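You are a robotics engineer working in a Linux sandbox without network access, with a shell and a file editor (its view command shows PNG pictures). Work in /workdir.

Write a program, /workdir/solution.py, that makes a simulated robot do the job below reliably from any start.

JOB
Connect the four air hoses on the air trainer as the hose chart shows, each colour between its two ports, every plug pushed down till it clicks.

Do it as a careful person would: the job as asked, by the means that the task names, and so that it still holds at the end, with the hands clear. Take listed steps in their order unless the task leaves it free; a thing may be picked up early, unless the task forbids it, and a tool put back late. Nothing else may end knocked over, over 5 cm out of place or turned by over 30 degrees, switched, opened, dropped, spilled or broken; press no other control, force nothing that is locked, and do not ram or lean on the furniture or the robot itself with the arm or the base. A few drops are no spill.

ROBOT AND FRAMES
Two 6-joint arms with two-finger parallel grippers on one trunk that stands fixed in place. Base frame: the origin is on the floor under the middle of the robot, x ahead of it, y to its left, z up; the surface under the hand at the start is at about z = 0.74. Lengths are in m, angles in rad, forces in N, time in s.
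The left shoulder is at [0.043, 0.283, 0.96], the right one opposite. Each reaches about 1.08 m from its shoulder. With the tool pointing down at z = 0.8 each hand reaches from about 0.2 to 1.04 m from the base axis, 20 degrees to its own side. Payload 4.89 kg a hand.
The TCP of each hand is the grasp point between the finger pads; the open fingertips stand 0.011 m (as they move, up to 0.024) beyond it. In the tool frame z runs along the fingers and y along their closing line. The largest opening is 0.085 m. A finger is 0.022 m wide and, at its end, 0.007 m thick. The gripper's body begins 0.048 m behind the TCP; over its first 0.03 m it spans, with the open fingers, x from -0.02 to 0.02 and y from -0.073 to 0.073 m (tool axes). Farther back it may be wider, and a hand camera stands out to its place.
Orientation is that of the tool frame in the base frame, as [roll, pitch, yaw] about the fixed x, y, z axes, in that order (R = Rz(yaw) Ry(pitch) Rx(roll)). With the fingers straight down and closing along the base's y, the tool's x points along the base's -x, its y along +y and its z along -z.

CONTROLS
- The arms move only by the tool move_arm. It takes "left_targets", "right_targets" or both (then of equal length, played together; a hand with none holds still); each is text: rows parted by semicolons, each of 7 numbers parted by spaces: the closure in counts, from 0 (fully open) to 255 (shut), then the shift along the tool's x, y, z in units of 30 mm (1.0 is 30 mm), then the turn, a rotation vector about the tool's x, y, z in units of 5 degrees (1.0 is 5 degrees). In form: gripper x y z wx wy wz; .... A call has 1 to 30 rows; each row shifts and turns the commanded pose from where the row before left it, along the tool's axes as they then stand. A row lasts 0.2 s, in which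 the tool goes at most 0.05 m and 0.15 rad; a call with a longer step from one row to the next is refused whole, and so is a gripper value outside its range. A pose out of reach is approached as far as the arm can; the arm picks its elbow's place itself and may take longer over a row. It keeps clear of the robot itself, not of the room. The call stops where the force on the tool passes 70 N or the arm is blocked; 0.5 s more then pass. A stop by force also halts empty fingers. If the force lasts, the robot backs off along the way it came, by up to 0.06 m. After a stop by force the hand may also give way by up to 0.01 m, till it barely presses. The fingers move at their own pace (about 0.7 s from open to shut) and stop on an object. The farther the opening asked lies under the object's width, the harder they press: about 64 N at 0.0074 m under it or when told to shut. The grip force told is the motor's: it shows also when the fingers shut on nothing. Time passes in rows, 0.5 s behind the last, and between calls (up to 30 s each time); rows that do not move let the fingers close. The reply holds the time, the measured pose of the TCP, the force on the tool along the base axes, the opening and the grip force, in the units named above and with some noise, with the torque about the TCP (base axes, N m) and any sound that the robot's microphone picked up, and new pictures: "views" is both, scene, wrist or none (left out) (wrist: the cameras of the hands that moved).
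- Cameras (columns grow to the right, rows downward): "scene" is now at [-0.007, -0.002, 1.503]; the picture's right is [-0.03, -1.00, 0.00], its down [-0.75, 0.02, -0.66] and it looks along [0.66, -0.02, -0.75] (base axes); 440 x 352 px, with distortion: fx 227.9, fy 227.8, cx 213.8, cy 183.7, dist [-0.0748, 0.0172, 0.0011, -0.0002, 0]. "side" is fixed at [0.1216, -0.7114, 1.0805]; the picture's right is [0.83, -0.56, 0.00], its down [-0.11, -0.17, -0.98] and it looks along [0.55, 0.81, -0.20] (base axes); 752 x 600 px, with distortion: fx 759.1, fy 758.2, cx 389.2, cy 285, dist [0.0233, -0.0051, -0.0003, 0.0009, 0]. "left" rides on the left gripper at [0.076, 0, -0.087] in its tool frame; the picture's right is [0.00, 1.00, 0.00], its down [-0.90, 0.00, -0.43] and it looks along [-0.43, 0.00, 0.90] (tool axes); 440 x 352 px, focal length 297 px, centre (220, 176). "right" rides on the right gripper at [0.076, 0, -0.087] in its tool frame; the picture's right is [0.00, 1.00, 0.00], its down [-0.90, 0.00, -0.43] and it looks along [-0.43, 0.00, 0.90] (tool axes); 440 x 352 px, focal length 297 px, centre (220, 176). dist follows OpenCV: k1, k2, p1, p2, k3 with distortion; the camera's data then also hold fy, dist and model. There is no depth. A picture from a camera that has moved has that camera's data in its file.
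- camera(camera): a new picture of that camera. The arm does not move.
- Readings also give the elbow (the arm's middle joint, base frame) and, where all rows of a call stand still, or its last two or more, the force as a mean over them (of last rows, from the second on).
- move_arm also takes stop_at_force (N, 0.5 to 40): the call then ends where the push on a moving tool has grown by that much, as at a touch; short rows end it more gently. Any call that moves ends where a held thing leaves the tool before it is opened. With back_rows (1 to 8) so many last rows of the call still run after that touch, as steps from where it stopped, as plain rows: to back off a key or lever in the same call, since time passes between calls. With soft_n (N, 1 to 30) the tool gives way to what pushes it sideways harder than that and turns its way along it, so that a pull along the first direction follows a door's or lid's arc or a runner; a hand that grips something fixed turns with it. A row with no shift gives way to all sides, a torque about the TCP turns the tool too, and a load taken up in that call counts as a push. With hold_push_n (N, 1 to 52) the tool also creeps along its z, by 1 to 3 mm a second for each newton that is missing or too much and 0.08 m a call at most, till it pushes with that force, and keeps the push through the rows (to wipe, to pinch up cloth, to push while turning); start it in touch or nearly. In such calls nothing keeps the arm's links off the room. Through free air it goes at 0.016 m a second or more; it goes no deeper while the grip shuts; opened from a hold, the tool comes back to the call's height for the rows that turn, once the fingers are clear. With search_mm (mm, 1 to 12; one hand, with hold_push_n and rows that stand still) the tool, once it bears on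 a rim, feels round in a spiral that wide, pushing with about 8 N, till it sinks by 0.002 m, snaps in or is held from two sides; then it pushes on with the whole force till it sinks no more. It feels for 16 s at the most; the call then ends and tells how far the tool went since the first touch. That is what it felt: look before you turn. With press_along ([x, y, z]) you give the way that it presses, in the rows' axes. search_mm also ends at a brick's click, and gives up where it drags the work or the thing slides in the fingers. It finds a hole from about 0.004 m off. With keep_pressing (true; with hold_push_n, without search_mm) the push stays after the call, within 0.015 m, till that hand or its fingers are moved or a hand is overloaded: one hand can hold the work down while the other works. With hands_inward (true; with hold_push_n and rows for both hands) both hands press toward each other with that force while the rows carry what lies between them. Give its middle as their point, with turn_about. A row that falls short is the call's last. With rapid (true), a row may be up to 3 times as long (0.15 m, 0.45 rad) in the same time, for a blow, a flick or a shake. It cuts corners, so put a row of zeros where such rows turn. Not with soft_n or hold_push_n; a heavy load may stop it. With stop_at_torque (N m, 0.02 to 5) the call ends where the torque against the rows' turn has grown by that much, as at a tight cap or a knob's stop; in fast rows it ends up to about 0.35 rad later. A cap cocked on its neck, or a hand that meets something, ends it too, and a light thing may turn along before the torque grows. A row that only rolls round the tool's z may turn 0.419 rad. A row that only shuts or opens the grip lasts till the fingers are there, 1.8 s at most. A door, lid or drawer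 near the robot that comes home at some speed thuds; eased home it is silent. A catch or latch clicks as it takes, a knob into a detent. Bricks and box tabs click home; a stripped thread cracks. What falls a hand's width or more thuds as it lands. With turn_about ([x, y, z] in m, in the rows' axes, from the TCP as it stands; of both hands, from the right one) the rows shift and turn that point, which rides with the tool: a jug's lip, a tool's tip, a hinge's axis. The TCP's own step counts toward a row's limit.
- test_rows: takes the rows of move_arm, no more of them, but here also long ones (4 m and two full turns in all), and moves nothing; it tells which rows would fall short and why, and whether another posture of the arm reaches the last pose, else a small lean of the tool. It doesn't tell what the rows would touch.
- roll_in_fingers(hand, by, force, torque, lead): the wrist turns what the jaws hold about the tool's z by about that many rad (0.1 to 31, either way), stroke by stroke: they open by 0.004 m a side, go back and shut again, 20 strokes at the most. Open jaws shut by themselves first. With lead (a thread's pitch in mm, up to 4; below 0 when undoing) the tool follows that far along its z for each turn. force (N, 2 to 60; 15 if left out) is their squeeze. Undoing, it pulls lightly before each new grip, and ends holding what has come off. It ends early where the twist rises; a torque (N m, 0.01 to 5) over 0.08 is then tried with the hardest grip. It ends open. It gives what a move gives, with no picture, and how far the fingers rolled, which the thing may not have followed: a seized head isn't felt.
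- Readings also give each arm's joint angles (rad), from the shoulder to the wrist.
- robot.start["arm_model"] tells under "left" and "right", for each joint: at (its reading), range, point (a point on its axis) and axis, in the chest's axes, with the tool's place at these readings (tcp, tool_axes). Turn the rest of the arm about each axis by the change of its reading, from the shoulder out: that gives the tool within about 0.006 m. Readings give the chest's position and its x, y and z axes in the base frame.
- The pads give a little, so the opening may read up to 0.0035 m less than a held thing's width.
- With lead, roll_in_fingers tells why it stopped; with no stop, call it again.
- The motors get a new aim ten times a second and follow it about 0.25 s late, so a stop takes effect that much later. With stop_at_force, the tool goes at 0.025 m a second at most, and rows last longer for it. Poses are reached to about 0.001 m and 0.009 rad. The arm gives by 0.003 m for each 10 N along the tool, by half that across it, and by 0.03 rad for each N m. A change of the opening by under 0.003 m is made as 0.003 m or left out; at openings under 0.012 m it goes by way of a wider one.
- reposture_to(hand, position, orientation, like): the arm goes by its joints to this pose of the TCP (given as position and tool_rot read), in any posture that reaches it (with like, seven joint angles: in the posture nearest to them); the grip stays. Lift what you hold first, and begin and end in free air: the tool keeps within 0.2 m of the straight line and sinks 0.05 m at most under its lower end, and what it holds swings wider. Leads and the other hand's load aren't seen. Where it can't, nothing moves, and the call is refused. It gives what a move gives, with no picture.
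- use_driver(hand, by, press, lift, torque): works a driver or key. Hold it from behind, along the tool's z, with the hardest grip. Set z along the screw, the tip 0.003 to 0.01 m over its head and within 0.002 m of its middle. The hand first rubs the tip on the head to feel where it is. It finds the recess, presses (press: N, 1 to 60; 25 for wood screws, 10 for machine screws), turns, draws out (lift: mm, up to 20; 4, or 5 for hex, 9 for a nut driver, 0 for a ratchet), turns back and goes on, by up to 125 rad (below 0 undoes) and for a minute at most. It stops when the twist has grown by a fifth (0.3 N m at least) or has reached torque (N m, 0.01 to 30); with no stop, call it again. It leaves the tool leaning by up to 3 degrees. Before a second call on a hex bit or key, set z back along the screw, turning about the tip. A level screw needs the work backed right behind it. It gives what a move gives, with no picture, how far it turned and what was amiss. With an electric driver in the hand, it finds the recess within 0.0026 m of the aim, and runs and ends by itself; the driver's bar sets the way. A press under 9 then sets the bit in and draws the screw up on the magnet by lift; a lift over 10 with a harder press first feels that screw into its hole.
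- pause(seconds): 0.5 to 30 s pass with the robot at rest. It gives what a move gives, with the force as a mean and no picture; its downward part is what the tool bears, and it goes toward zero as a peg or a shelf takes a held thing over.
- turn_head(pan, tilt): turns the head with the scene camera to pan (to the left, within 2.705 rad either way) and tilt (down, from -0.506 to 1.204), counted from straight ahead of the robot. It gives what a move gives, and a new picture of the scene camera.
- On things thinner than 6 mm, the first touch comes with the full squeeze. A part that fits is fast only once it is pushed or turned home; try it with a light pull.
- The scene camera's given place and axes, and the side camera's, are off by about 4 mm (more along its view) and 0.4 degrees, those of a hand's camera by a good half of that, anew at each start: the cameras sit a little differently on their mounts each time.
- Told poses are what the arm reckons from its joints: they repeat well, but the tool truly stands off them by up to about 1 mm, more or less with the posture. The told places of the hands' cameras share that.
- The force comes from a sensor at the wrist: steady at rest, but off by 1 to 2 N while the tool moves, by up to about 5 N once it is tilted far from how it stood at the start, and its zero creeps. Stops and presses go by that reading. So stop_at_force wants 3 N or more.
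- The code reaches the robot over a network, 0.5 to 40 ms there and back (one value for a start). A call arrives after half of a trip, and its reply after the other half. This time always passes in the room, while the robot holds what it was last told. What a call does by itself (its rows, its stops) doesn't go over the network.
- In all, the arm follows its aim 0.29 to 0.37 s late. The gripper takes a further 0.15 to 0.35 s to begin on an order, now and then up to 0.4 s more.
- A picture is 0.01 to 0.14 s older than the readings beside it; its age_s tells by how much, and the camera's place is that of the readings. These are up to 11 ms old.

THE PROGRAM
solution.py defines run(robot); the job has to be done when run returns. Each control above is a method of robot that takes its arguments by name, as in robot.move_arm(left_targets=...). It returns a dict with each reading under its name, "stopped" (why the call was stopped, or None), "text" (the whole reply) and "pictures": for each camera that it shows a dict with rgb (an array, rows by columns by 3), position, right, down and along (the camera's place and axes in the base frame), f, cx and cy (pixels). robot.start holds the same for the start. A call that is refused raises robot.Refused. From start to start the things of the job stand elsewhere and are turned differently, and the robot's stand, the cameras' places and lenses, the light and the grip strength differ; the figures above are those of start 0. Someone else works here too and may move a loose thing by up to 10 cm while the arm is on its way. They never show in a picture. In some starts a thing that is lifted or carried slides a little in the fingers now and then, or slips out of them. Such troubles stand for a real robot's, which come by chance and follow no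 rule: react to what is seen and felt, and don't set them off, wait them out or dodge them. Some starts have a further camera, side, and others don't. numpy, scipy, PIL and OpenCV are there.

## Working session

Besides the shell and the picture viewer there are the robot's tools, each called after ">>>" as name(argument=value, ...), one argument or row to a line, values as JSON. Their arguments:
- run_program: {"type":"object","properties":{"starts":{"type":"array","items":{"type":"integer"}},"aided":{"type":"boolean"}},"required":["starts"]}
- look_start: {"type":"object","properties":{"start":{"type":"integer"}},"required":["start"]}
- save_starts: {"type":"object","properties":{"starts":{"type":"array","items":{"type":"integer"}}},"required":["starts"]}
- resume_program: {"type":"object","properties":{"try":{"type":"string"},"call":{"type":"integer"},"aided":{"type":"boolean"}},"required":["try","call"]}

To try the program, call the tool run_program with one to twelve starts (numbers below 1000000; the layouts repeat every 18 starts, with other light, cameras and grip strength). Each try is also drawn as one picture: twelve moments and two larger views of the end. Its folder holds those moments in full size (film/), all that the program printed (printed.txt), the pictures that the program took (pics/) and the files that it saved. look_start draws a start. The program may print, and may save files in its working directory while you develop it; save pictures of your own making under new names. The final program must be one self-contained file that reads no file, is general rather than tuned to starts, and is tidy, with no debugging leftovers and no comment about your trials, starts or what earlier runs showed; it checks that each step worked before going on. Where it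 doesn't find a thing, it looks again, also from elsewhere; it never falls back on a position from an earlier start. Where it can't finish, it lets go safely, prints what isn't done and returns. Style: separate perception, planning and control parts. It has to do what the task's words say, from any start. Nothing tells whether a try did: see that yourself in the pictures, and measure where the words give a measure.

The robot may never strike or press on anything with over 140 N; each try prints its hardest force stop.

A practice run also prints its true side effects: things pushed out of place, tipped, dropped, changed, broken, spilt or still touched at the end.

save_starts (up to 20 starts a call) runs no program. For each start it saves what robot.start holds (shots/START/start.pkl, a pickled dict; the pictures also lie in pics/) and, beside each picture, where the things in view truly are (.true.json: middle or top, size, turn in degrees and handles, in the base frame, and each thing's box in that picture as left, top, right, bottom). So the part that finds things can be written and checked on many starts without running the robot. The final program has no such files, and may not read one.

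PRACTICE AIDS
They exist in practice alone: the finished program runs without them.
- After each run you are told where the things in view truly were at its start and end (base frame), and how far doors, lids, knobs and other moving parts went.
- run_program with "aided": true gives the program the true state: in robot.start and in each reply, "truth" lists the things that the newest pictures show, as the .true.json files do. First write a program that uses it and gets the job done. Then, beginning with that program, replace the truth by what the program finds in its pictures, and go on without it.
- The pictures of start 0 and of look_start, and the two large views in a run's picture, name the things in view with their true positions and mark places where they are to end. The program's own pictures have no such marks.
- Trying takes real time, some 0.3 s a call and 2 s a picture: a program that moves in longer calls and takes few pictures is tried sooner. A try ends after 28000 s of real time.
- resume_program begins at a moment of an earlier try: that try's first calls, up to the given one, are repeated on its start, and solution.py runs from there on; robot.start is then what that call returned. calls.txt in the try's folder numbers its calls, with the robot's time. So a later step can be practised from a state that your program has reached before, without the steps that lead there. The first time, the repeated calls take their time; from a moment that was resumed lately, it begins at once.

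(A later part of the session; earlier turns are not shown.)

```bash
cd /workdir/dev; cat parts/p8_job.py; cat dbg.py
```

```text
# ---- the steps of the job ----

def locate_trainer(rig):
    """Find the trainer with the head camera, turning the head if it isn't plainly in view."""
    for pan, tilt in ((None, None), (0.0, 0.75), (0.35, 0.85), (-0.35, 0.85), (0.0, 1.0)):
        if pan is not None:
            rig.robot.turn_head(pan=pan, tilt=tilt)
        data = rig.shoot("scene")
        pose, match = find_trainer(Picture(data, told_camera_pose(data)), [0.75, 0], 0.3, ROUGH_TABLE_HEIGHT)
        if match > 0.55:
            rig.set_frame(pose)
            return
    raise Setback("the trainer is not to be seen")


def calibrate_hands(rig):
    """Look at the ports with both hand cameras to fix the trainer's frame and their mounts."""
    shots = []
    for shift in (0.0, -0.06):
        for hand in HANDS:
            side = SIDE[hand]
            for y, heading, lean, distance in ((0.08, 0, 30, 0.28), (0.03, -55, 45, 0.23),
                                               (0.05, 45, 40, 0.23), (0, 0, 60, 0.2)):
                target = np.array([0, (y + shift) * side, PORT_HEIGHT])
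                if rig.travel(hand, [view_pose(target, np.radians(heading * side), np.radians(lean + more), distance)
                                     for more in (0, 10, 20)], FULL_OPENING):
                    shots.append((hand, rig.shoot(hand), rig.frame @ rig.pose(hand), rig.opening(hand)))
            rig.park(hand)
        frame, mounts, agreeing = calibrate(shots, rig.frame)
        if min(agreeing.values()) >= 12:
            rig.set_frame(frame)
            rig.mounts = mounts
            return
    raise Setback("the ports are not to be seen")


def read_wiring(rig):
    """Read from the chart which two ports each colour joins, the front one first."""
    for hand, distance in itertools.product(HANDS, (0.36, 0.3)):
        if rig.travel(hand, [view_pose(CHART_FOOT + DIAGRAM_MIDDLE * CHART_SLOPE, 0, np.radians(lean), distance)
                             for lean in (65, 55)]):
            data = rig.shoot(hand)
            wiring = read_chart(Picture(data, rig.camera_pose(hand, data)))
            rig.park(hand)
            if wiring:
                return {colour: sorted(ports, key=lambda name: PORTS[name][0]) for colour, ports in wiring.items()}
    raise Setback("the chart is not to be read")


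def look_around(rig, views):
    """Pictures of both hands, each view as (target, heading, lean, distance) for the left one."""
    pictures = []
    for hand in sorted(HANDS, key=lambda hand: rig.pose(hand)[2, 3]):
        side = SIDE[hand]
        for target, heading, lean, distance in views:
            goals = [view_pose(np.multiply(target, [1, side, 1]), np.radians(heading * side),
                               np.radians(lean + more), distance) for more in (0, 7, 15, 25)]
            if rig.travel(hand, goals, FULL_OPENING):
                pictures.append(rig.picture(hand))
        if len(views) > 1:
            rig.park(hand)
    return pictures


def look_closely(rig, hand, point):
    """Two pictures of a point from nearby, from clearly different sides."""
    pictures = []
    for views in (((0, 36), (25, 36), (-25, 36), (0, 45), (0, 25)),
                  ((70, 22), (-70, 22), (110, 20), (-110, 20), (50, 40), (-50, 40), (0, 5))):
        goals = [view_pose(point, np.radians(-heading * SIDE[hand]), np.radians(lean), distance)
                 for distance in (0.21, 0.26) for heading, lean in views]
        if rig.travel(hand, goals, 0.06):
            pictures.append(rig.picture(hand))
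    return pictures


def holds_plug(rig, hand):
    return 0.011 < rig.opening(hand) < 0.0185


def take(rig, hand, plug, grip, pictures):
    """Close the fingers on the plug; gives the plug in the tool frame."""
    if not rig.travel(hand, grip.approach(plug)[:1], grip.opening):
        raise Setback(f"no way to the {plug.colour} plug")
    seen = fit_plug([*pictures, rig.picture(hand)], plug)
    if seen.match < 0.55 or np.linalg.norm(seen.middle - plug.middle) > 0.004:
        raise Setback(f"the {plug.colour} plug is not where it was")
    approach = grip.approach(seen)
    stopped = rig.follow(hand, approach, 0.005, stop_at_force=6)
    if stopped and np.linalg.norm(rig.pose(hand)[:3, 3] - approach[-1, :3, 3]) > grip.depth - 0.0025:
        raise Setback(f"the fingers met something beside the {plug.colour} plug")
    rig.set_opening(hand, 0)
    held = fit_held(rig.picture(hand), seen.moved(np.linalg.inv(rig.pose(hand))))
    if not holds_plug(rig, hand) or held is None:
        raise Setback(f"the fingers did not close cleanly on the {plug.colour} plug")
    return held


def carry(rig, hand, poses):
    """Take the held plug through these poses; where its hose catches, take it back again."""
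    start = rig.pose(hand)
    way = rig.arms[hand].through([start, *poses[1:]])
    stopped = rig.follow(hand, way, 0.02, stop_at_force=HARDEST_TUG)
    if stopped:
        rig.wait(hand)
    if not holds_plug(rig, hand):
        raise Setback("the plug slipped out of the fingers")
    if stopped:
        reached = np.argmin(np.linalg.norm(way[:, :3, 3] - rig.pose(hand)[:3, 3], axis=1))
        rig.follow(hand, [*way[:reached][::-1], start], 0.02, stop_at_force=HARDEST_TUG)
        raise Setback("the hose held the hand back")


def pull_out(rig, hand):
    """Draw the held plug straight up out of its port."""
    height = rig.pose(hand)[2, 3]
    rig.nudge(hand, 0.036 * UP, 0.003, rest=4)
    if not holds_plug(rig, hand) or rig.pose(hand)[2, 3] < height + 0.02:
        raise Setback("the plug did not come out of its port")


def press(rig, hand, gap, heading, righting):
    """Push the held plug down from gap above its port, rock it if it sticks, and ease off again.

    Once the stem is in, the hand moves along heading by righting, to set a tipped plug upright.
    Tells what came of it: "click", "rim" if the stem didn't go in, or "stuck".
    """
    ahead, aside = level(heading), level(heading + np.pi / 2)
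    rocks = [radius * level(heading + angle) for radius in (0.003, 0.005)
             for angle in (np.pi, 0, np.pi / 2, -np.pi / 2)]
    rig.wait(hand)
    unloaded, start = rig.force(hand), rig.pose(hand)[:3, 3]
    rig.sounds, outcome, touch = "", "stuck", None
    aim, rock, step = start, np.zeros(3), -(gap + 0.004) * UP
    for _ in range(24):
        if rig.nudge(hand, step, 0.003):
            return "click" if "snap" in rig.sounds else "stuck"
        aim = aim + step
        force, place = rig.force(hand) - unloaded, rig.pose(hand)[:3, 3]
        if touch is None and force[2] > 3:
            touch = place
        if "snap" in rig.sounds:
            outcome = "click"
            break
        if start[2] - place[2] > gap + STEM_LENGTH + 0.012 or (force[2] > 15 and touch[2] - place[2] < 0.0013):
            outcome = "rim"
            break
        step = -np.clip((HARDEST_PUSH - force[2]) * 0.0005, -0.002, 0.005) * UP
        if force[2] > HARDEST_PUSH - 4 or rock.any():
            if not rocks:
                break
            step, rock = step + rocks[0] - rock, rocks.pop(0)
        elif touch is not None:   # give way sideways, but keep the plug from tipping in the fingers
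            astray = (touch - place) @ ahead + righting * (force[2] > 13)
            step = step + 0.00012 * (force @ aside) * aside + np.clip(astray, -0.003, 0.003) * ahead
    rig.nudge(hand, rig.pose(hand)[:3, 3] - aim, 0.006)
    return outcome


def insert(rig, hand, held, name, heading):
    """Bring the held plug from over its port into it, till it clicks."""
    ahead, aside, gap = level(heading), level(heading + np.pi / 2), 0.003
    picture, colour = rig.picture(hand), held.colour
    held = fit_held(picture, held)
    if held is None:
        raise Setback(f"the {colour} plug is not plainly seen in the fingers")
    ring = find_port(picture, name, 0.004)
    port = PORTS[name] + (0 if ring is None else ((ring - PORTS[name]) @ aside) * aside)
    stuck = 0
    for forward, sideways in SEARCH_PATTERN:
        above = port + forward * ahead + sideways * aside + (STEM_LENGTH + gap) * UP
        rig.go_straight(hand, upright_pose(held, above, heading), 0.006, rest=1)
        outcome = press(rig, hand, gap, heading, 0.7 * (np.clip(forward, -0.001, 0.0025) - forward))
        if outcome == "click":
            return
        if not holds_plug(rig, hand):
            raise Setback("the plug slipped out of the fingers")
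        if outcome == "rim":
            rig.nudge(hand, gap * UP, 0.006, rest=1)
            continue
        pull_out(rig, hand)
        stuck += 1
        if stuck == 2:
            break
    raise Setback(f"the {colour} plug did not click into port {name}")


def let_go(rig, hand):
    """Open the fingers a little and draw them back along themselves."""
    if rig.opening(hand) < 0.022:
        rig.set_opening(hand, 0.026)
    pose = rig.pose(hand)
    if pose[2, 3] < 0.13:
        back = unit(UP * 0.3 - pose[:3, 2])
        rig.go_straight(hand, shifted(pose, 0.08 * back), 0.02)


def plug_boxes(ports):
    return [(PORTS[name] - [0.01, 0.01, 0], PORTS[name] + [0.01, 0.01, BODY_LENGTH + 0.006]) for name in ports]


class Job:
    """Connects plug after plug, each time from a new look at the table."""

    TABLE_VIEWS = [((-0.2, 0.17, 0), 0, 15, 0.42)]
    FURTHER_VIEWS = [((-0.36, 0.27, 0), 0, 0, 0.42), ((-0.02, 0.12, 0.02), 0, 28, 0.32)]
    PORT_VIEWS = [((0, 0.11, 0.05), 0, 55, 0.25), ((0, 0.03, 0.05), -35, 55, 0.25)]

    def __init__(self, rig, wiring):
        self.rig, self.wiring = rig, wiring
        self.seated = {}   # port name: plug
        self.tried = []    # where the plugs lay that were gone for

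    def set_seated(self, name, colour):
        if colour is None:
            self.seated.pop(name, None)
        else:
            self.seated[name] = Plug(colour, PORTS[name], -UP)
        self.rig.obstacles = plug_boxes(self.seated)

    def open_ports(self, colour):
        return [name for name in self.wiring[colour] if name not in self.seated]

    def unfinished(self):
        """The colours that are left: those begun first, then from left to right."""
        return sorted(filter(self.open_ports, COLOURS), key=lambda colour: (
            len(self.open_ports(colour)), -sum(PORTS[name][1] for name in self.wiring[colour])))

    def seated_plugs(self, colour):
        return [plug for plug in self.seated.values() if plug.colour == colour]

    def loose_plugs(self, pictures, colour):
        return find_plugs(pictures, colour, self.seated_plugs(colour))[:len(self.open_ports(colour))]

    def tries_at(self, plug):
        return sum(np.linalg.norm(plug.middle - place) < 0.015 for place in self.tried)

    def survey(self):
        pictures, colour = look_around(self.rig, self.TABLE_VIEWS), self.unfinished()[0]
        if len(self.loose_plugs(pictures, colour)) < len(self.open_ports(colour)):
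            pictures += look_around(self.rig, self.FURTHER_VIEWS)
        return pictures

    def errand(self, plug, table):
        staying = [name for name in self.seated if name != plug.port]
        ports = sorted(self.wiring[plug.colour], key=staying.__contains__)
        anchor, obstacles = ports[1] if ports[1] in staying else None, plug_boxes(staying)
        landings = [] if anchor else free_headings(table, self.rig.arms, plug.colour, PORTS[ports[0]],
                                                   LANDING_HEADING, LANDING_DISTANCE, obstacles)
        return Errand(plug, ports[0], anchor, obstacles, landings)

    def choose(self, pictures):
        """The plug to take next, and the hand for it.

        One that stands loosely in a port comes first. One that has clicked is taken out again
        only where the other plug of its hose can't be had.
        """
        options = []
        for rank, colour in enumerate(self.unfinished()):
            if options and min(option[0] for option in options) < 25 * rank:
                break
            table = TableMap(pictures, colour)
            plugs = [(plug, -12 if plug.port else 0) for plug in self.loose_plugs(pictures, colour)]
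            for plug, extra in plugs + [(plug, 18) for plug in self.seated_plugs(colour)]:
                plan = plan_errand(self.rig.arms, self.errand(plug, table), clutter_around(pictures, plug))
                if plan:
                    options.append((25 * rank + extra + plan.cost + 4 * self.tries_at(plug), plug, plan.hand))
        if not options:
            raise Setback("no plug can be taken")
        return min(options, key=lambda option: option[0])[1:]

    def connect_next(self):
        rig, survey = self.rig, self.survey()
        rough, hand = self.choose(survey)
        tries, table = self.tries_at(rough), TableMap(survey, rough.colour)
        self.tried.append(rough.middle)
        rig.park(OTHER[hand])
        pictures = look_closely(rig, hand, rough.middle)
        plug = plug_near(pictures, rough.colour, rough.middle)
        if plug.match < 0.55:
            raise Setback(f"the {plug.colour} plug is not where it was")
        errand = self.errand(plug, table)
        plan = plan_errand(rig.arms, errand, clutter_around(pictures + survey, plug))
        if plan is None or plan.grip.cost > 5 + 4 * tries:
            raise Setback(f"the fingers have little room at the {plug.colour} plug")
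        rig.park(OTHER[plan.hand])
        try:
            self.deliver(plan.hand, errand, take(rig, plan.hand, plug, plan.grip, pictures), table)
        finally:
            let_go(rig, plan.hand)

    def deliver(self, hand, errand, held, table):
        """Put the plug just taken into its port, or else back on the table."""
        rig, arm = self.rig, self.rig.arms[hand]
        if errand.plug.port:
            pull_out(rig, hand)
            self.set_seated(errand.plug.port, None)
        try:
            way = plan_carry(arm, errand, held, rig.pose(hand), rig.spheres(OTHER[hand]))
            if way is None:
                raise Setback(f"no way to carry the {held.colour} plug to port {errand.port}")
            _, heading, poses = way
            carry(rig, hand, poses)
            insert(rig, hand, held, errand.port, heading)
            self.set_seated(errand.port, held.colour)
        except Setback:
            if holds_plug(rig, hand):
                front = PORTS[self.wiring[held.colour][0]]
                headings = free_headings(table, rig.arms, held.colour, front, RESTING_HEADING, RESTING_DISTANCE,
                                         rig.obstacles)
                poses = plan_laying_down(arm, held, rig.pose(hand), front, headings, rig.obstacles)
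                if poses:
                    carry(rig, hand, poses)
            raise

    def check(self):
        """Look at the ports, and count those as open again whose plug is gone or stands high."""
        pictures = look_around(self.rig, self.PORT_VIEWS)
        for name, plug in list(self.seated.items()):
            seen = slide_plug(pictures, plug, 0.008)
            if seen and (seen.match < 0.3 or seen.shoulder[2] > PORT_HEIGHT + 0.003):
                print(f"Looking again: the {plug.colour} plug is not home in port {name}.")
                self.set_seated(name, None)

    def work(self):
        for _ in range(40):
            try:
                self.connect_next()
            except Setback as setback:
                print(f"Looking again: {setback}.")
            if not self.unfinished():
                self.check()
            if not self.unfinished():
                print("All four hoses are connected.")
                return
        raise Setback("no plug has clicked into " + ", ".join(name for name in PORTS if name not in self.seated))


def run(robot):
    rig = Rig(robot)
    try:
        rig.park_both()
        locate_trainer(rig)
        calibrate_hands(rig)
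        Job(rig, read_wiring(rig)).work()
    except (Setback, robot.Refused) as trouble:
        print(f"Not done: {trouble}.")
    rig.park_both()




# ---- development hooks ----
import pickle, time, traceback
np.set_printoptions(precision=4, suppress=True, linewidth=200)
LAST=[]; SHOTS=[]; LOG=open('log.txt','w'); RIG=[]; BRIEF=[]
_print=print
def log(*a):
    _print(f"{RIG[0].reading['t'] if RIG else 0:6.1f} #{len(SHOTS)}",*a,file=LOG); LOG.flush()
def print(*a):
    log('>>',*a); BRIEF.append(' '.join(map(str,a)).replace('Looking again: ','')[:70])
def mm(v): return (np.asarray(v)*1000).round(1)
def shoot(self,camera):
    rep=self.robot.camera(camera=camera); d=rep['pictures'][camera]
    tag='/'.join(f.name for f in traceback.extract_stack()[-6:-1] if f.name not in ('<module>','<listcomp>','picture','wrapped'))
    SHOTS.append(dict(camera=camera,data=d,frame=self.frame.copy(),mounts={k:v.copy() for k,v in self.mounts.items()},tag=tag,t=self.reading['t'],
        tools={h:self.frame@self.pose(h) for h in HANDS},openings={h:self.opening(h) for h in HANDS},truth=rep.get('truth')))
    return d
Rig.shoot=shoot
_init=Rig.__init__
def init(self,robot): _init(self,robot); RIG.append(self)
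Rig.__init__=init
_play=Rig.play
def play(self,hand,steps,**o):
    r=_play(self,hand,steps,**o)
    if r: log('   STOP',hand,r[:200],self.force(hand).round(1))
    for l in self.reading['text'].split('\n'):
        if 'out of reach' in l or 'heard' in l or 'clear' in l: log('   NOTE',l[:200])
    if traceback.extract_stack()[-3].name=='press': log('      z',mm(self.pose(hand)[:3,3]),'F',self.force(hand).round(1),'M',(self.from_base[:3,:3]@self.reading[hand+'_moment']).round(3))
    return r
Rig.play=play
def show(x):
    if isinstance(x,Plug): return f'<{x.colour} S{mm(x.shoulder)} a{x.axis.round(2)} m{x.match:.2f}>'
    if isinstance(x,Grip): return f'<grip out{x.out.round(2)} lean{np.degrees(x.lean):.0f} d{x.depth*1000:.1f} o{x.opening*1000:.0f} c{x.cost:.1f}>'
    if isinstance(x,Errand): return f'[{show(x.plug)} to {x.port} land{np.degrees(x.landings[:2]).round()}]'
    if isinstance(x,Plan): return f'[{x.hand} {x.cost:.1f} {show(x.grip)}]'
    if isinstance(x,(tuple,list)): return '('+', '.join(map(show,x))+')'
    if isinstance(x,float): return f'{x:.3f}'
    if isinstance(x,np.ndarray): return str(mm(x))
    return str(x)
def trace(owner,name,args=()):
    g=globals()
    if (owner and not hasattr(owner,name)) or (not owner and name not in g): return
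    f=getattr(owner,name) if owner else g[name]
    def wrapped(*a,**k):
        r=f(*a,**k); log(name,*[show(a[i]) for i in args],'->',show(r))
        if name=='press' and r!='click': BRIEF.append(r[0])
        if name=='fit_held': LAST[:]=[r]
        if name=='insert':
            BRIEF.append(a[3]); d=apply(a[0].pose(a[1]),LAST[0].shoulder)-PORTS[a[3]]
            log('OFFSET',a[1],a[3],round(np.degrees(a[4])),*mm([d@level(a[4]),d@level(a[4]+np.pi/2),d[2]]))
        return r
    if owner: setattr(owner,name,wrapped)
    else: g[name]=wrapped
trace(Job,'choose'); trace(None,'plan_errand',(1,)); trace(None,'fit_held'); trace(None,'press'); trace(None,'insert',(3,4)); trace(None,'take',(1,2,3)); trace(None,'pull_out',(1,))
_slide=slide_plug
def slide_plug(pictures,plug,reach):
    r=_slide(pictures,plug,reach)
    if len(pictures)>1: log('check',plug.port,show(r))
    return r
_run=run
def run(robot):
    t0=time.time()
    try:
        _run(robot)
    except Exception:
        log(traceback.format_exc()); BRIEF.append('CRASH '+traceback.format_exc()[-300:])
    finally:
        for s in SHOTS: s['data']={k:(cv2.imencode('.png',v)[1] if k=='rgb' else v) for k,v in s['data'].items()}
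        pickle.dump(SHOTS,open('shots.pkl','wb')); _print('|'.join(BRIEF).replace('r|','r'),'real',round(time.time()-t0))
```

```bash
cd /workdir/runs; ls -d 012*; cat ../dev/pr.sh; grep -v '^ *[0-9.]* #[0-9]* *z ' 012_start13/log.txt | grep -v plan_errand | cut -c1-190 | head -150
```

```text
012_start12
012_start13
012_start15
012_start16
012_start17
012_start8
#!/bin/sh
# pr.sh run from to : compact press traces
sed -n "/$2/,/$3/p" /workdir/runs/$1/log.txt | awk '/ z /{gsub(/[\[\]]/," "); printf "(%s %s %s|%s %s %s) ",$4,$5,$6,$8,$9,$10;next} /press/{print $NF;next} /plan_errand|choose/{next} {print substr($0,1,150)}'
  58.1 #12 choose -> (<blue S[-200.1 -202.7    7.8] a[-0.06 -1.   -0.  ] m0.93>, right)
  80.0 #16 fit_held -> <blue S[ 4.7  0.  35. ] a[ 0.67 -0.    0.74] m0.84>
  80.0 #16 take right <blue S[-200.  -203.7    7.2] a[-0.05 -1.    0.  ] m0.93> <grip out[-0.05  0.    1.  ] lean42 d4.5 o27 c0.7> -> <blue S[ 4.7  0.  35. ] a[ 0.67 -0.    0.74] m0.84>
 124.3 #17 fit_held -> <blue S[ 4.9 -0.  35.2] a[0.67 0.   0.74] m0.79>
 136.6 #17    NOTE heard: snap
 138.5 #17 press -> click
 138.5 #17 insert SUPPLY 1.396 -> None
 138.5 #17 OFFSET right SUPPLY 80 1.4 -0.6 0.5
 149.7 #19 choose -> (<blue S[-218.5  263.2    8.2] a[-0.97 -0.25 -0.  ] m0.89>, left)
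 171.2 #23 fit_held -> <blue S[ 5.7  0.  33.1] a[ 0.67 -0.    0.74] m0.86>
 171.2 #23 take left <blue S[-219.2  263.4    7.5] a[-0.96 -0.27 -0.  ] m0.90> <grip out[-0.01  0.01  1.  ] lean42 d6.0 o27 c0.0> -> <blue S[ 5.7  0.  33.1] a[ 0.67 -0.    0.74] m0.86>
 191.1 #24 fit_held -> <blue S[ 5.7  0.  33.1] a[ 0.67 -0.    0.74] m0.54>
 199.0 #24 press -> rim
 210.2 #24    NOTE heard: snap
 211.9 #24 press -> click
 211.9 #24 insert IN 1.047 -> None
 211.9 #24 OFFSET left IN 60 2.0 -0.2 0.5
 221.3 #26 choose -> (<yellow S[-128.  -288.5    7.6] a[ 0.17 -0.99 -0.  ] m0.91>, right)
 245.6 #30 fit_held -> <yellow S[ 5.7  0.  33. ] a[0.67 0.   0.74] m0.87>
 245.6 #30 take right <yellow S[-128.8 -289.8    8. ] a[ 0.17 -0.99  0.01] m0.94> <grip out[-0.05  0.    1.  ] lean42 d6.0 o27 c0.0> -> <yellow S[ 5.7  0.  33. ] a[0.67 0.   0.74] m0.87>
 289.7 #31 fit_held -> <yellow S[ 5.7  0.  33. ] a[ 0.67 -0.    0.74] m0.56>
 299.1 #31    NOTE heard: snap
 300.6 #31 press -> click
 300.6 #31 insert P 1.396 -> None
 300.6 #31 OFFSET right P 80 0.6 -0.1 1.3
 311.8 #33 choose -> (<yellow S[-201.7  176.5    8.3] a[-0.99  0.16 -0.  ] m0.91>, left)
 332.2 #37 fit_held -> <yellow S[ 4.1 -0.  33.9] a[ 0.67 -0.    0.74] m0.90>
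 332.2 #37 take left <yellow S[-202.2  176.4    6.8] a[-0.99  0.16 -0.  ] m0.92> <grip out[-0.   -0.01  1.  ] lean42 d4.5 o27 c0.7> -> <yellow S[ 4.1 -0.  33.9] a[ 0.67 -0.    0.74] m0.90>
 354.3 #38 fit_held -> <yellow S[ 4.1  0.  33.9] a[0.67 0.   0.74] m0.72>
 385.4 #38 press -> stuck
 389.3 #38 pull_out left -> None
 398.9 #38 press -> rim
 408.9 #38 press -> rim
 418.8 #38 press -> rim
 428.5 #38 press -> rim
 461.3 #38 press -> stuck
 465.2 #38 pull_out left -> None
 486.6 #38 >> Looking again: the yellow plug did not click into port OUT.
 492.1 #40 choose -> (<yellow S[-142.3  116.5    8.6] a[-0.92 -0.38 -0.03] m0.81>, left)
 502.2 #42 >> Looking again: the fingers have little room at the yellow plug.
 509.1 #44 choose -> (<yellow S[-40.  20.  40.] a[-0. -0. -1.] m0.00>, right)
 531.2 #48 fit_held -> <yellow S[ 5.6  0.  33.8] a[ 0.67 -0.    0.74] m0.89>
 531.2 #48 take right <yellow S[-40.6  19.7  40.3] a[-0.04 -0.05 -1.  ] m0.81> <grip out[-0.86 -0.51  0.06] lean42 d6.0 o27 c0.0> -> <yellow S[ 5.6  0.  33.8] a[ 0.67 -0.    0.74] m0.89>
 535.3 #48    NOTE heard: pop
 535.3 #48 pull_out right -> None
 568.4 #49 fit_held -> <yellow S[ 5.6 -0.  33.8] a[ 0.67 -0.    0.74] m0.61>
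 576.3 #49 press -> rim
 584.5 #49 press -> rim
 592.8 #49 press -> rim
 601.2 #49 press -> rim
 609.4 #49 press -> rim
 617.6 #49 press -> rim
 626.0 #49 press -> rim
 634.5 #49 press -> rim
 643.3 #49 press -> rim
 652.1 #49 press -> rim
 674.2 #49 >> Looking again: the yellow plug did not click into port P.
 681.2 #51 choose -> (<yellow S[-135.6  166.3    8.5] a[ 0.86 -0.51  0.  ] m0.88>, right)
 715.5 #55 fit_held -> <yellow S[11.7 -0.  30.2] a[ 0.87 -0.    0.5 ] m0.89>
 715.5 #55 take left <yellow S[-158.   178.4    8.1] a[-0.87  0.48 -0.12] m0.90> <grip out[-0.21 -0.15  0.97] lean60 d6.0 o23 c1.1> -> <yellow S[11.7 -0.  30.2] a[ 0.87 -0.    0.5 ] m0.89>
 748.8 #56 fit_held -> <yellow S[12.1  0.  30.5] a[0.87 0.   0.5 ] m0.66>
 756.6 #56 press -> rim
 764.9 #56 press -> rim
 777.6 #56    NOTE heard: snap
 779.3 #56 press -> click
 779.3 #56 insert P 1.047 -> None
 779.3 #56 OFFSET left P 60 -0.9 -0.4 -2.4
 789.0 #58 choose -> (<yellow S[-40.  20.  40.] a[-0. -0. -1.] m0.00>, right)
 812.4 #62 fit_held -> <yellow S[ 6.1 -0.  32.9] a[ 0.67 -0.    0.74] m0.90>
 812.4 #62 take right <yellow S[-41.4  20.6  40.6] a[-0.08  0.08 -0.99] m0.76> <grip out[-1.    0.01  0.08] lean42 d6.0 o27 c0.4> -> <yellow S[ 6.1 -0.  32.9] a[ 0.67 -0.    0.74] m0.90>
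 816.5 #62    NOTE heard: pop
 816.5 #62 pull_out right -> None
 853.3 #63 fit_held -> <yellow S[ 6.1 -0.  32.9] a[0.67 0.   0.74] m0.67>
 861.2 #63 press -> rim
 869.4 #63 press -> rim
 877.6 #63 press -> rim
 886.1 #63 press -> rim
 894.3 #63 press -> rim
 902.5 #63 press -> rim
 910.9 #63 press -> rim
 922.4 #63    NOTE heard: snap
 924.1 #63 press -> click
 924.1 #63 insert P 1.396 -> None
 924.1 #63 OFFSET right P 80 -1.5 -0.4 -0.2
 935.3 #65 choose -> (<red S[-116.1 -170.1    7.8] a[ 0.01 -1.    0.  ] m0.90>, right)
 958.2 #69 fit_held -> <red S[ 9.3  0.  32.9] a[ 0.76 -0.    0.64] m0.82>
 958.2 #69 take right <red S[-116.3 -171.4    7.5] a[ 0.01 -1.    0.  ] m0.93> <grip out[-0.05  0.    1.  ] lean50 d6.0 o27 c0.3> -> <red S[ 9.3  0.  32.9] a[ 0.76 -0.    0.64] m0.82>
 993.1 #70 fit_held -> <red S[ 9.3  0.  32.9] a[0.76 0.   0.64] m0.66>
1002.4 #70 press -> rim
1018.1 #70    STOP right stopped in row 4 (right hand): the force on the tool passed its limit at 70 N (the readings are from after the stop); the commanded pose is now the measured one [-4.
1018.1 #70 press -> stuck
1022.0 #70 pull_out right -> None
1031.1 #70 press -> rim
1041.0 #70 press -> rim
1050.9 #70 press -> rim
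1062.4 #70 press -> rim
1074.2 #70 press -> rim
1084.1 #70 press -> rim
1094.5 #70 press -> rim
1104.6 #70 press -> rim
1124.2 #70 >> Looking again: the red plug did not click into port A.
1131.0 #72 choose -> (<red S[-188.2  -78.5    8.2] a[-0.51 -0.86 -0.02] m0.90>, right)
1153.5 #76 fit_held -> <red S[11.3  0.  29.6] a[ 0.86 -0.    0.5 ] m0.82>
1153.5 #76 take right <red S[-187.9  -79.9    6.9] a[-0.49 -0.87 -0.02] m0.91> <grip out[-0.05  0.    1.  ] lean60 d6.0 o27 c0.6> -> <red S[11.3  0.  29.6] a[ 0.86 -0.    0.5 ] m0.82>
1190.8 #77 fit_held -> <red S[11.3  0.  29.6] a[ 0.86 -0.    0.5 ] m0.75>
1200.1 #77    NOTE heard: snap
1201.6 #77 press -> click
1201.6 #77 insert A 1.222 -> None
1201.6 #77 OFFSET right A 70 1.1 0.3 1.1
1212.8 #79 choose -> (<yellow S[-40.  20.  40.] a[-0. -0. -1.] m0.00>, right)
1245.7 #83 fit_held -> <yellow S[ 8.3  0.  33.3] a[ 0.76 -0.    0.64] m0.88>
1245.7 #83 take right <yellow S[-41.   19.7  40.5] a[-0.07 -0.   -1.  ] m0.80> <grip out[-0.88  0.48  0.06] lean50 d6.0 o27 c0.6> -> <yellow S[ 8.3  0.  33.3] a[ 0.76 -0.    0.64] m0.88>
1249.7 #83    NOTE heard: pop
1249.7 #83 pull_out right -> None
1286.7 #84 fit_held -> <yellow S[ 8.3 -0.  33.3] a[0.76 0.   0.64] m0.92>
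1294.6 #84 press -> rim
1311.7 #84    NOTE heard: snap
1313.5 #84 press -> click
1313.5 #84 insert P 0.175 -> None
1313.5 #84 OFFSET right P 10 2.7 0.0 -3.3
1324.0 #86 choose -> (<red S[ -99.3 -130.9    8.7] a[-0.06 -1.    0.01] m0.91>, right)
1351.7 #90 fit_held -> <red S[ 3.   0.  35.8] a[ 0.67 -0.    0.74] m0.90>
1351.7 #90 take right <red S[ -98.8 -132.3    7.4] a[ 0.01 -1.   -0.09] m0.92> <grip out[-0.26 -0.08  0.96] lean42 d3.0 o27 c2.8> -> <red S[ 3.   0.  35.8] a[ 0.67 -0.    0.74] m0.90>
1366.0 #91 fit_held -> <red S[ 3.1  0.  36. ] a[0.67 0.   0.74] m0.87>
1375.4 #91    NOTE heard: snap
1376.9 #91 press -> click
1376.9 #91 insert REAR 1.047 -> None
1376.9 #91 OFFSET right REAR 60 1.1 0.4 0.9
1387.9 #93 choose -> (<green S[-213.6 -119.     8. ] a[ 0.16 -0.99  0.01] m0.93>, right)
1416.3 #97 fit_held -> <green S[ 6.3  0.  33.1] a[ 0.67 -0.    0.74] m0.71>
1416.3 #97 take right <green S[-213.6 -120.4    7.7] a[ 0.18 -0.98 -0.  ] m0.94> <grip out[-0.05 -0.01  1.  ] lean42 d6.0 o27 c0.0> -> <green S[ 6.3  0.  33.1] a[ 0.67 -0.    0.74] m0.71>
1447.8 #98 fit_held -> <green S[ 6.3  0.  33.1] a[ 0.67 -0.    0.74] m0.62>
1457.2 #98    NOTE heard: snap
1458.7 #98 press -> click
1458.7 #98 insert B 1.396 -> None
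1458.7 #98 OFFSET right B 80 0.1 -0.3 0.8
1469.7 #100 choose -> (<green S[-236.    20.2    7.6] a[-0.98 -0.21 -0.  ] m0.91>, right)
1498.8 #104 fit_held -> <green S[ 5.5  0.  33.2] a[ 0.67 -0.    0.74] m0.86>
1498.8 #104 take right <green S[-236.4   19.5    6.7] a[-0.98 -0.22 -0.  ] m0.93> <grip out[-0.    0.01  1.  ] lean42 d6.0 o27 c0.0> -> <green S[ 5.5  0.  33.2] a[ 0.67 -0.    0.74] m0.86>
1519.5 #105 fit_held -> <green S[ 6.   0.  33.8] a[0.67 0.   0.74] m0.73>
1530.3 #105    NOTE heard: snap
1532.1 #105 press -> click
1532.1 #105 insert FRONT 1.047 -> None
1532.1 #105 OFFSET right FRONT 60 1.2 -0.0 0.0
1542.5 #107 choose -> (<yellow S[-40.  20.  40.] a[-0. -0. -1.] m0.00>, right)
1574.0 #111 fit_held -> <yellow S[ 8.1  0.  32.7] a[0.77 0.   0.64] m0.80>
1574.0 #111 take right <yellow S[-41.   19.7  40.8] a[-0.11 -0.03 -0.99] m0.83> <grip out[-0.66  0.75  0.05] lean50 d6.0 o27 c2.2> -> <yellow S[ 8.1  0.  32.7] a[0.77 0.   0.64] m0.80>
1578.1 #111    NOTE heard: pop
1578.1 #111 pull_out right -> None
1615.3 #112 fit_held -> <yellow S[ 8.1 -0.  32.7] a[0.77 0.   0.64] m0.86>
```

```bash
cd /workdir/runs; grep -v '^ *[0-9.]* #[0-9]* *z ' 012_start13/log.txt | grep -v plan_errand | cut -c1-190 | tail -n +151; awk '$1>=354 && $1<=466' 012_start13/log.txt | cut -c1-120
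```

```text
1626.2 #112    NOTE heard: snap
1627.9 #112 press -> click
1627.9 #112 insert P 0.175 -> None
1627.9 #112 OFFSET right P 10 0.9 -0.5 -0.2
1638.3 #114 choose -> (<yellow S[-154.8   46.7    8.7] a[-0.38 -0.92 -0.04] m0.77>, right)
1665.2 #118 fit_held -> <yellow S[ 3.3  0.  34.1] a[0.58 0.   0.82] m0.79>
1665.2 #118 take right <yellow S[-153.7   46.2    7. ] a[-0.17 -0.88 -0.45] m0.93> <grip out[-0.14 -0.43  0.89] lean35 d6.0 o27 c0.2> -> <yellow S[ 3.3  0.  34.1] a[0.58 0.   0.82] m0.79>
1682.9 #119 fit_held -> <yellow S[ 3.3  0.  34.1] a[ 0.58 -0.    0.82] m0.68>
1693.7 #119    NOTE heard: snap
1695.7 #119 press -> click
1695.7 #119 insert OUT 1.222 -> None
1695.7 #119 OFFSET right OUT 70 0.9 -0.3 0.9
1720.5 #123 check SUPPLY <blue S[-35.  185.   40.7] a[-0. -0. -1.] m0.89>
1720.5 #123 check IN <blue S[ 40.  115.   40.7] a[-0. -0. -1.] m0.83>
1720.5 #123 check A <red S[-40.  -25.   41.2] a[-0. -0. -1.] m0.88>
1720.5 #123 check REAR <red S[ 40. -30.  41.] a[-0. -0. -1.] m0.89>
1720.5 #123 check B <green S[-40.  -70.   40.2] a[-0. -0. -1.] m0.89>
1720.5 #123 check FRONT <green S[  40. -140.   40.] a[-0. -0. -1.] m0.91>
1720.5 #123 check P <yellow S[-40.  20.  40.] a[-0. -0. -1.] m0.90>
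1720.5 #123 check OUT <yellow S[40.  45.  39.7] a[-0. -0. -1.] m0.81>
1720.5 #123 >> All four hoses are connected.
 354.3 #38 fit_held -> <yellow S[ 4.1  0.  33.9] a[0.67 0.   0.74] m0.72>
 357.4 #38       z [29.9 28.5 81.7] F [ 0.8  0.4 -0.3] M [0.03 0.13 0.14]
 359.1 #38       z [30.4 28.2 77. ] F [0.5 1.2 4.7] M [0.16 0.05 0.1 ]
 360.6 #38       z [30.5 28.  74.1] F [-1.   2.1  9.4] M [0.28 0.06 0.13]
 362.1 #38       z [30.4 27.8 73.3] F [-2.6  3.6 17.5] M [0.44  0.039 0.18 ]
 363.6 #38       z [30.1 27.8 71.9] F [-1.4  3.  24.5] M [ 0.48  -0.051  0.14 ]
 365.1 #38       z [30.  27.9 69.7] F [-1.7  4.  29.7] M [ 0.61  -0.051  0.18 ]
 366.6 #38       z [30.2 27.5 69.2] F [-2.7  3.  36.6] M [ 0.75  -0.061  0.23 ]
 368.1 #38       z [30.2 27.3 68.9] F [-1.9  2.1 45.6] M [ 0.83  -0.221  0.15 ]
 369.7 #38       z [30.1 27.4 68.5] F [-2.4  1.  50.7] M [ 0.89  -0.231  0.18 ]
 371.2 #38       z [30.1 27.3 68.2] F [-1.3  7.7 51.1] M [ 0.96  -0.251  0.23 ]
 372.9 #38       z [30.2 28.4 65.7] F [-3.5 -4.1 48.4] M [0.64  0.089 0.13 ]
 374.4 #38       z [30.1 28.4 65.7] F [ 4.8 -2.1 49.2] M [0.67  0.049 0.1  ]
 376.1 #38       z [30.4 28.1 65.6] F [-13.5  10.5  55.6] M [0.88  0.239 0.18 ]
 377.8 #38       z [30.3 28.1 65.6] F [ 1.6 12.2 51.2] M [0.84  0.189 0.09 ]
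 379.7 #38       z [30.3 28.4 65.7] F [-6.  -7.7 49.6] M [0.58  0.149 0.2  ]
 381.4 #38       z [30.1 28.6 65.7] F [11.2 -6.3 49.7] M [0.49  0.129 0.13 ]
 383.3 #38       z [30.6 28.  65.6] F [-20.1  15.1  58.1] M [0.821 0.329 0.21 ]
 385.4 #38       z [31.1 28.6 66. ] F [0.6 1.8 3.7] M [0.12 0.15 0.16]
 385.4 #38 press -> stuck
 389.3 #38 pull_out left -> None
 392.7 #38       z [32.  30.8 81.8] F [ 0.8  0.2 -0.4] M [0.04 0.12 0.1 ]
 394.4 #38       z [32.  30.9 75.4] F [ 0.8  0.6 -0.4] M [0.02 0.06 0.09]
 395.9 #38       z [31.9 30.7 74.9] F [-1.4  2.   8.8] M [0.23 0.04 0.14]
 397.4 #38       z [31.7 30.4 74.5] F [-3.1  4.1 18.9] M [ 0.48  -0.031  0.21 ]
 398.9 #38       z [31.9 30.7 74.9] F [1.1 1.3 1.1] M [0.05 0.06 0.06]
 398.9 #38 press -> rim
 402.6 #38       z [29.8 27.1 81.7] F [ 1.   0.5 -0.4] M [0.02 0.12 0.1 ]
 404.4 #38       z [29.5 26.1 75.2] F [0.8 0.9 0.2] M [0.02 0.12 0.09]
 405.9 #38       z [29.4 25.9 75. ] F [-1.   2.4  9.3] M [0.17 0.11 0.13]
 407.4 #38       z [29.2 25.7 74.9] F [-2.7  2.3 18.6] M [0.35  0.059 0.16 ]
 408.9 #38       z [29.1 24.9 75. ] F [0.9 1.3 1.3] M [0.07 0.06 0.08]
 408.9 #38 press -> rim
 412.6 #38       z [33.  32.3 81.6] F [ 0.9  0.4 -0.5] M [0.03 0.09 0.1 ]
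 414.3 #38       z [32.9 32.7 75.2] F [1.  0.4 0. ] M [0.07 0.11 0.15]
 415.8 #38       z [32.8 32.4 75. ] F [-0.7  1.8  8.8] M [0.25 0.07 0.19]
 417.3 #38       z [32.7 32.2 74.9] F [-2.4  3.6 18.6] M [0.45  0.009 0.22 ]
 418.8 #38       z [32.9 32.4 75.2] F [1.6 1.  1. ] M [0.07 0.11 0.12]
 418.8 #38 press -> rim
 422.3 #38       z [29.7 30.6 82.2] F [ 1.4  0.7 -0.7] M [0.01 0.14 0.12]
 424.0 #38       z [29.7 30.6 75. ] F [ 0.7  0.9 -0.2] M [0.01 0.04 0.07]
 425.5 #38       z [29.5 30.4 74.9] F [-1.   2.2  9. ] M [0.23 0.06 0.13]
 427.0 #38       z [29.4 30.1 74.7] F [-2.5  4.2 18.9] M [0.48  0.029 0.17 ]
 428.5 #38       z [29.3 29.7 75. ] F [0.6 1.8 3.1] M [0.08 0.06 0.11]
 428.5 #38 press -> rim
 432.2 #38       z [32.1 28.7 82.2] F [ 0.9  0.5 -0.5] M [0.02 0.09 0.07]
 433.9 #38       z [32.1 28.8 75.1] F [ 1.2  0.6 -0.3] M [0.02 0.16 0.13]
 435.5 #38       z [31.3 28.3 72.7] F [-2.7  1.4  4.9] M [0.25 0.23 0.22]
 437.0 #38       z [31.5 28.1 70. ] F [-3.8  3.1  9.2] M [0.31 0.27 0.26]
 438.5 #38       z [30.9 28.  69. ] F [-3.   1.4 16.6] M [0.31 0.05 0.18]
 440.0 #38       z [30.9 27.8 67.8] F [-3.7  3.1 23.5] M [0.49  0.079 0.27 ]
 441.5 #38       z [31.  27.9 65.7] F [-5.2  2.7 28.5] M [0.56  0.019 0.24 ]
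 443.0 #38       z [30.9 27.9 65.6] F [-3.6  1.5 37.4] M [0.63  0.059 0.24 ]
 444.5 #38       z [30.8 27.8 65.5] F [-5.1  3.5 46.9] M [0.81  0.149 0.26 ]
 445.8 #38       z [30.8 27.8 65.5] F [-5.1  1.8 50.5] M [0.83  0.159 0.24 ]
 447.3 #38       z [30.8 27.7 65.5] F [-2.8  5.7 51.2] M [0.84  0.179 0.22 ]
 449.0 #38       z [30.8 27.9 65.6] F [-7.1 -4.1 52. ] M [0.72  0.229 0.3  ]
 450.5 #38       z [30.6 28.  65.5] F [ 5.3 -4.4 51.5] M [0.62  0.129 0.18 ]
 452.2 #38       z [30.9 27.7 65.5] F [-11.7   6.6  52.4] M [0.81  0.259 0.26 ]
 453.7 #38       z [30.8 27.7 65.4] F [-0.7 10.3 51.8] M [0.85  0.199 0.17 ]
 455.6 #38       z [30.8 28.1 65.6] F [-5.9 -9.6 49.7] M [0.5   0.199 0.26 ]
 457.3 #38       z [30.5 28.2 65.6] F [11.4 -8.4 50.3] M [0.47  0.079 0.16 ]
 459.2 #38       z [30.9 27.7 65.4] F [-20.   12.8  58.2] M [0.991 0.338 0.24 ]
 461.3 #38       z [31.4 28.3 66. ] F [0.1 3.3 2.7] M [0.23 0.14 0.16]
 461.3 #38 press -> stuck
 465.2 #38 pull_out left -> None
```

```bash
cd /workdir/dev; cat t20.py t21.py t23.py util.py
```

```text
from off import *
S=shots(sys.argv[1]); ims=[]
for i in map(int,sys.argv[2:]):
    im=cv2.cvtColor(np.ascontiguousarray(S[i]['data']['rgb']),cv2.COLOR_RGB2BGR); cv2.putText(im,str(i),(5,25),0,0.8,(255,0,255),2); ims.append(im)
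grid(ims,3)
from off import *
import re,os
# true vs believed in-hand pose: after take and at hover
for run in sorted(glob.glob('/workdir/runs/'+sys.argv[1])):
  run=os.path.basename(run); S=shots(run); out=[]
  L=open(f'/workdir/runs/{run}/log.txt').read().split('\n')
  for k,l in enumerate(L):
    m=re.match(r'\s*[\d.]+ #(\d+) fit_held -> <(\w+) S\[(.*?)\] a\[(.*?)\] m(.*?)>',l)
    if not m: continue
    i=int(m[1])-1; s=S[i]; q=Plug(m[2],np.array(m[3].split(),float)/1000,unit(np.array(m[4].split(),float)))
    T=[t for t in true_plugs(s['truth'],s['tools'][s['camera']]) if t.colour==q.colour and np.linalg.norm(t.middle-q.middle)<0.02]
    if not T: out.append('?'); continue
    t=T[0]; f=axes_from(q.axis,[0,0,1])[:,0]
    d=(t.along(-0.0085)-q.along(-0.0085))*1000; tilt=np.degrees(np.arcsin(t.axis@f))
    txt=f'{d@f:+.1f}/{d@q.axis:+.1f}/{tilt:+.0f}°'
    if 'insert' in s['tag']: out[-1]+=' > '+txt+' '+min(PORTS,key=lambda n:np.linalg.norm(PORTS[n]-q.moved(np.linalg.inv(s['frame'])@s['tools'][s['camera']]).shoulder))[:2]
    else:
        d=re.search(r'lean(\d+) d(\S+)',L[k+1]); out.append(f"{s['camera'][0]}{d[2] if d else ''} g{s['openings'][s['camera']]*1000:.1f} "+txt)
  print(run,' | '.join(o for o in out if '>' in o))
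from off import *
import os
for run in sorted(glob.glob('/workdir/runs/01[012]_*')):
    run=os.path.basename(run); st=int(run.split('start')[1]); S=shots(run)
    cal=[s for s in S if 'calibrate' in s['tag']]; s=S[-1]
    d=(s['frame'][:3,3]-true_frame(st)[:3,3])*1000
    seen=[sum(find_port(pic(c,s['frame'],s['mounts']),n,0.004) is not None for n in PORTS) for c in cal]
    print(run[4:],d.round(1),''.join(f"{c['camera'][0]}{n}" for c,n in zip(cal,seen)),*[(s['mounts'][h][:3,3]*1000).round(1) for h in HANDS],*[np.degrees(rotation_vector(s['mounts'][h][:3,:3])).round(1) for h in HANDS])
import numpy as np,cv2,json,pickle
np.set_printoptions(precision=4, suppress=True, linewidth=200)
def load(run,name):
    d=json.load(open(f'/workdir/runs/{run}/pics/{name}.json'))
    d={k:(np.array(v) if isinstance(v,list) else v) for k,v in d.items()}
    d['rgb']=cv2.imread(f'/workdir/runs/{run}/pics/{name}.png')[...,::-1].copy(); return d
def Rc(p): return np.array([p['right'],p['down'],p['along']])
def proj(p,X):
    c=(np.asarray(X)-p['position'])@Rc(p).T
    return c[...,:2]/c[...,2:]*p['f']+[p['cx']-.5,p['cy']-.5]
def ray(p,uv):
    d=np.array([(uv[0]+.5-p['cx'])/p['f'],(uv[1]+.5-p['cy'])/p['f'],1])@Rc(p); return d/np.linalg.norm(d)
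def tri(obs):
    A=np.zeros((3,3));b=np.zeros(3)
    for p,uv in obs:
        d=ray(p,uv);M=np.eye(3)-np.outer(d,d);A+=M;b+=M@p['position']
    X=np.linalg.solve(A,b); return X,[proj(p,X)-uv for p,uv in obs]
def onz(p,uv,z):
    d=ray(p,uv); return p['position']+d*(z-p['position'][2])/d[2]
```

```bash
cd /workdir/dev; cat off.py; python3 t21.py '012_start13' ; python3 t21.py '012_start8'; python3 t20.py 012_start13 36 37 48 55 62 69
```

```text
import glob,pickle,time,sys
exec(''.join(open(f).read() for f in sorted(glob.glob('/workdir/dev/parts/p*.py'))))
np.set_printoptions(precision=4, suppress=True, linewidth=200)
def shots(run):
    S=pickle.load(open(glob.glob(f'/workdir/runs/{run}/shots.pkl')[0],'rb'))
    for s in S:
        if s['data']['rgb'].ndim<3: s['data']['rgb']=cv2.imdecode(s['data']['rgb'],1)
    return S
def pic(s,frame=None,mounts=None):
    F=np.linalg.inv(s['frame'] if frame is None else frame); m=(mounts or s['mounts']); h=s['camera']
    return HosePicture(s['data'],F@told_camera_pose(s['data'])@m[h],F@s['tools'][h],s['openings'][h])
def grid(ims,n,name='a',sc=1):
    ims=list(ims)
    while len(ims)%n: ims.append(ims[0]*0)
    g=np.vstack([np.hstack(ims[j:j+n]) for j in range(0,len(ims),n)])
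    if sc!=1: g=cv2.resize(g,None,fx=sc,fy=sc,interpolation=cv2.INTER_CUBIC if sc>1 else cv2.INTER_AREA)
    cv2.imwrite(f'/workdir/view/{name}.png',g)
def bgr(p): return np.clip(p.rgb[...,::-1],0,255).astype(np.uint8).copy()
TRUE={0:(.758,0),4:(.708,-.1),5:(.708,0),11:(.858,.05),16:(.758,-.05),10:(.808,-.1),1:(.758,.1),2:(.758,0),3:(.758,0),6:(.708,.05),7:(.758,0),8:(.808,.1),9:(.708,-.05),12:(.758,0),13:(.708,-.1),14:(.758,.1),15:(.808,.05),17:(.708,0)}
def true_frame(st): return make_pose([*TRUE[st%18],.74],np.eye(3))
def true_plugs(truth,F):
    out=[]
    for colour in COLOURS:
        ends=[np.array(c) for t in truth if t['name']==colour+' air hose' for c in t['corners']]
        for t in truth:
            if t['name']==colour+' hose plug' and ends:
                c=np.array(t['centre']); e=min(ends,key=lambda e:abs(np.linalg.norm(e-c)-0.0185))
                a=unit(c-e); out.append(Plug(colour,c+0.0085*a,a).moved(np.linalg.inv(F)))
    return out

def draw(im,p,plug,col=(255,0,255),sc=1):
    P=lambda x: ((p.project(x)+0.5)*sc-0.5)
    h=cv2.convexHull((P(plug.body())*16).astype(np.int32)); cv2.polylines(im,[h],True,col,1,cv2.LINE_AA,4)
    a,b=(P(plug.along(np.array([0,0.011])))*16).astype(int); cv2.line(im,tuple(map(int,a)),tuple(map(int,b)),col,1,cv2.LINE_AA,4)
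def crop(p,c,plugs=(),half=0.04,size=220,mask=None):
    u=p.project(c); sc=size/(2*half*p.scale_at(c))
    src=bgr(p) if mask is None else cv2.cvtColor((p.share(mask)*(155+100*p.free)+60*(1-p.free)).clip(0,255).astype(np.uint8),cv2.COLOR_GRAY2BGR)
    A=np.array([[sc,0,size/2-u[0]*sc],[0,sc,size/2-u[1]*sc]]); im=cv2.warpAffine(src,A,(size,size),flags=cv2.INTER_LINEAR)
    for q,col in zip(plugs,[(255,0,255),(255,255,255),(0,255,255)]):
        P=lambda x:(((p.project(x)-u)*sc+size/2)*16).astype(np.int32)
        cv2.polylines(im,[cv2.convexHull(P(q.body()))],True,col,1,cv2.LINE_AA,4); cv2.polylines(im,[P(q.along(np.array([0,0.011])))],False,col,1,cv2.LINE_AA,4)
    return im
def arms_for(st):
    start=pickle.load(open(f'/workdir/shots/{st%18}/start.pkl','rb')); F=np.linalg.inv(true_frame(st))
    chest=F@make_pose(start["chest position"], np.transpose(start["chest axes"]))
    return {h:Arm(start['arm_model'][h],chest) for h in HANDS}
012_start13 r4.5 g16.6 -0.1/-0.2/-0° > -0.4/+0.4/-3° SU | l6.0 g16.6 -0.4/-0.5/+0° > -1.5/-0.3/-5° IN | r6.0 g16.6 +0.3/-0.1/+0° > -0.3/+0.6/-3° P | l4.5 g16.6 -1.5/-0.3/-0° > -1.3/+0.0/-48° OU | r6.0 g16.6 +0.4/-1.2/+2° > +0.6/+1.6/-16° P | l6.0 g16.3 +0.2/-0.5/+6° > -0.1/-0.4/-7° P | r6.0 g14.7 +1.0/-0.8/-72° > +1.2/-0.0/-21° P | r6.0 g16.6 +0.3/-0.5/-0° > +2.2/-0.8/-4° A | r6.0 g17.3 -0.1/-0.9/+1° > +0.1/-0.5/-82° A | r6.0 g15.4 -0.1/-1.4/+8° > -1.2/+0.0/-13° P | r3.0 g16.6 -0.3/-0.1/-2° > -0.4/-0.0/-6° RE | r6.0 g16.6 +0.4/-0.2/+0° > +0.6/+0.3/+0° B | r6.0 g16.6 -0.4/+0.5/+0° > -0.4/-0.2/+2° FR | r6.0 g15.4 +0.5/-0.6/+0° > -0.2/-0.3/+0° P | r6.0 g16.6 +0.8/-0.6/-0° > +0.6/-0.2/-46° OU
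012_start8 r6.0 g16.7 -1.8/-0.6/+1° > -1.3/-2.2/+0° SU | l4.5 g16.7 -4.6/-1.4/+1° > -5.0/-3.1/+0° IN | r6.0 g16.7 -1.4/-0.1/-0° > -0.6/-1.0/-0° P | l3.0 g17.3 -5.6/-1.2/+0° > -5.9/-3.1/-61° OU | l6.0 g16.3 -4.4/-1.6/+3° > -7.2/-4.3/+6° OU | l6.0 g16.7 -3.5/-1.1/+3° > -4.2/-2.8/-1° OU | l6.0 g16.7 -1.7/-3.1/+1° > -2.6/-3.1/+1° A | l3.0 g17.3 -3.8/-1.4/-0° > -4.5/-3.3/-47° RE | r6.0 g16.7 -1.9/-0.1/+0° > -0.7/-1.0/+0° B | l4.5 g17.3 -4.7/-1.5/+0° > -5.7/-3.4/+2° FR | r6.0 g16.7 -2.0/-1.8/+2° > -0.9/-2.7/+3° FR
```

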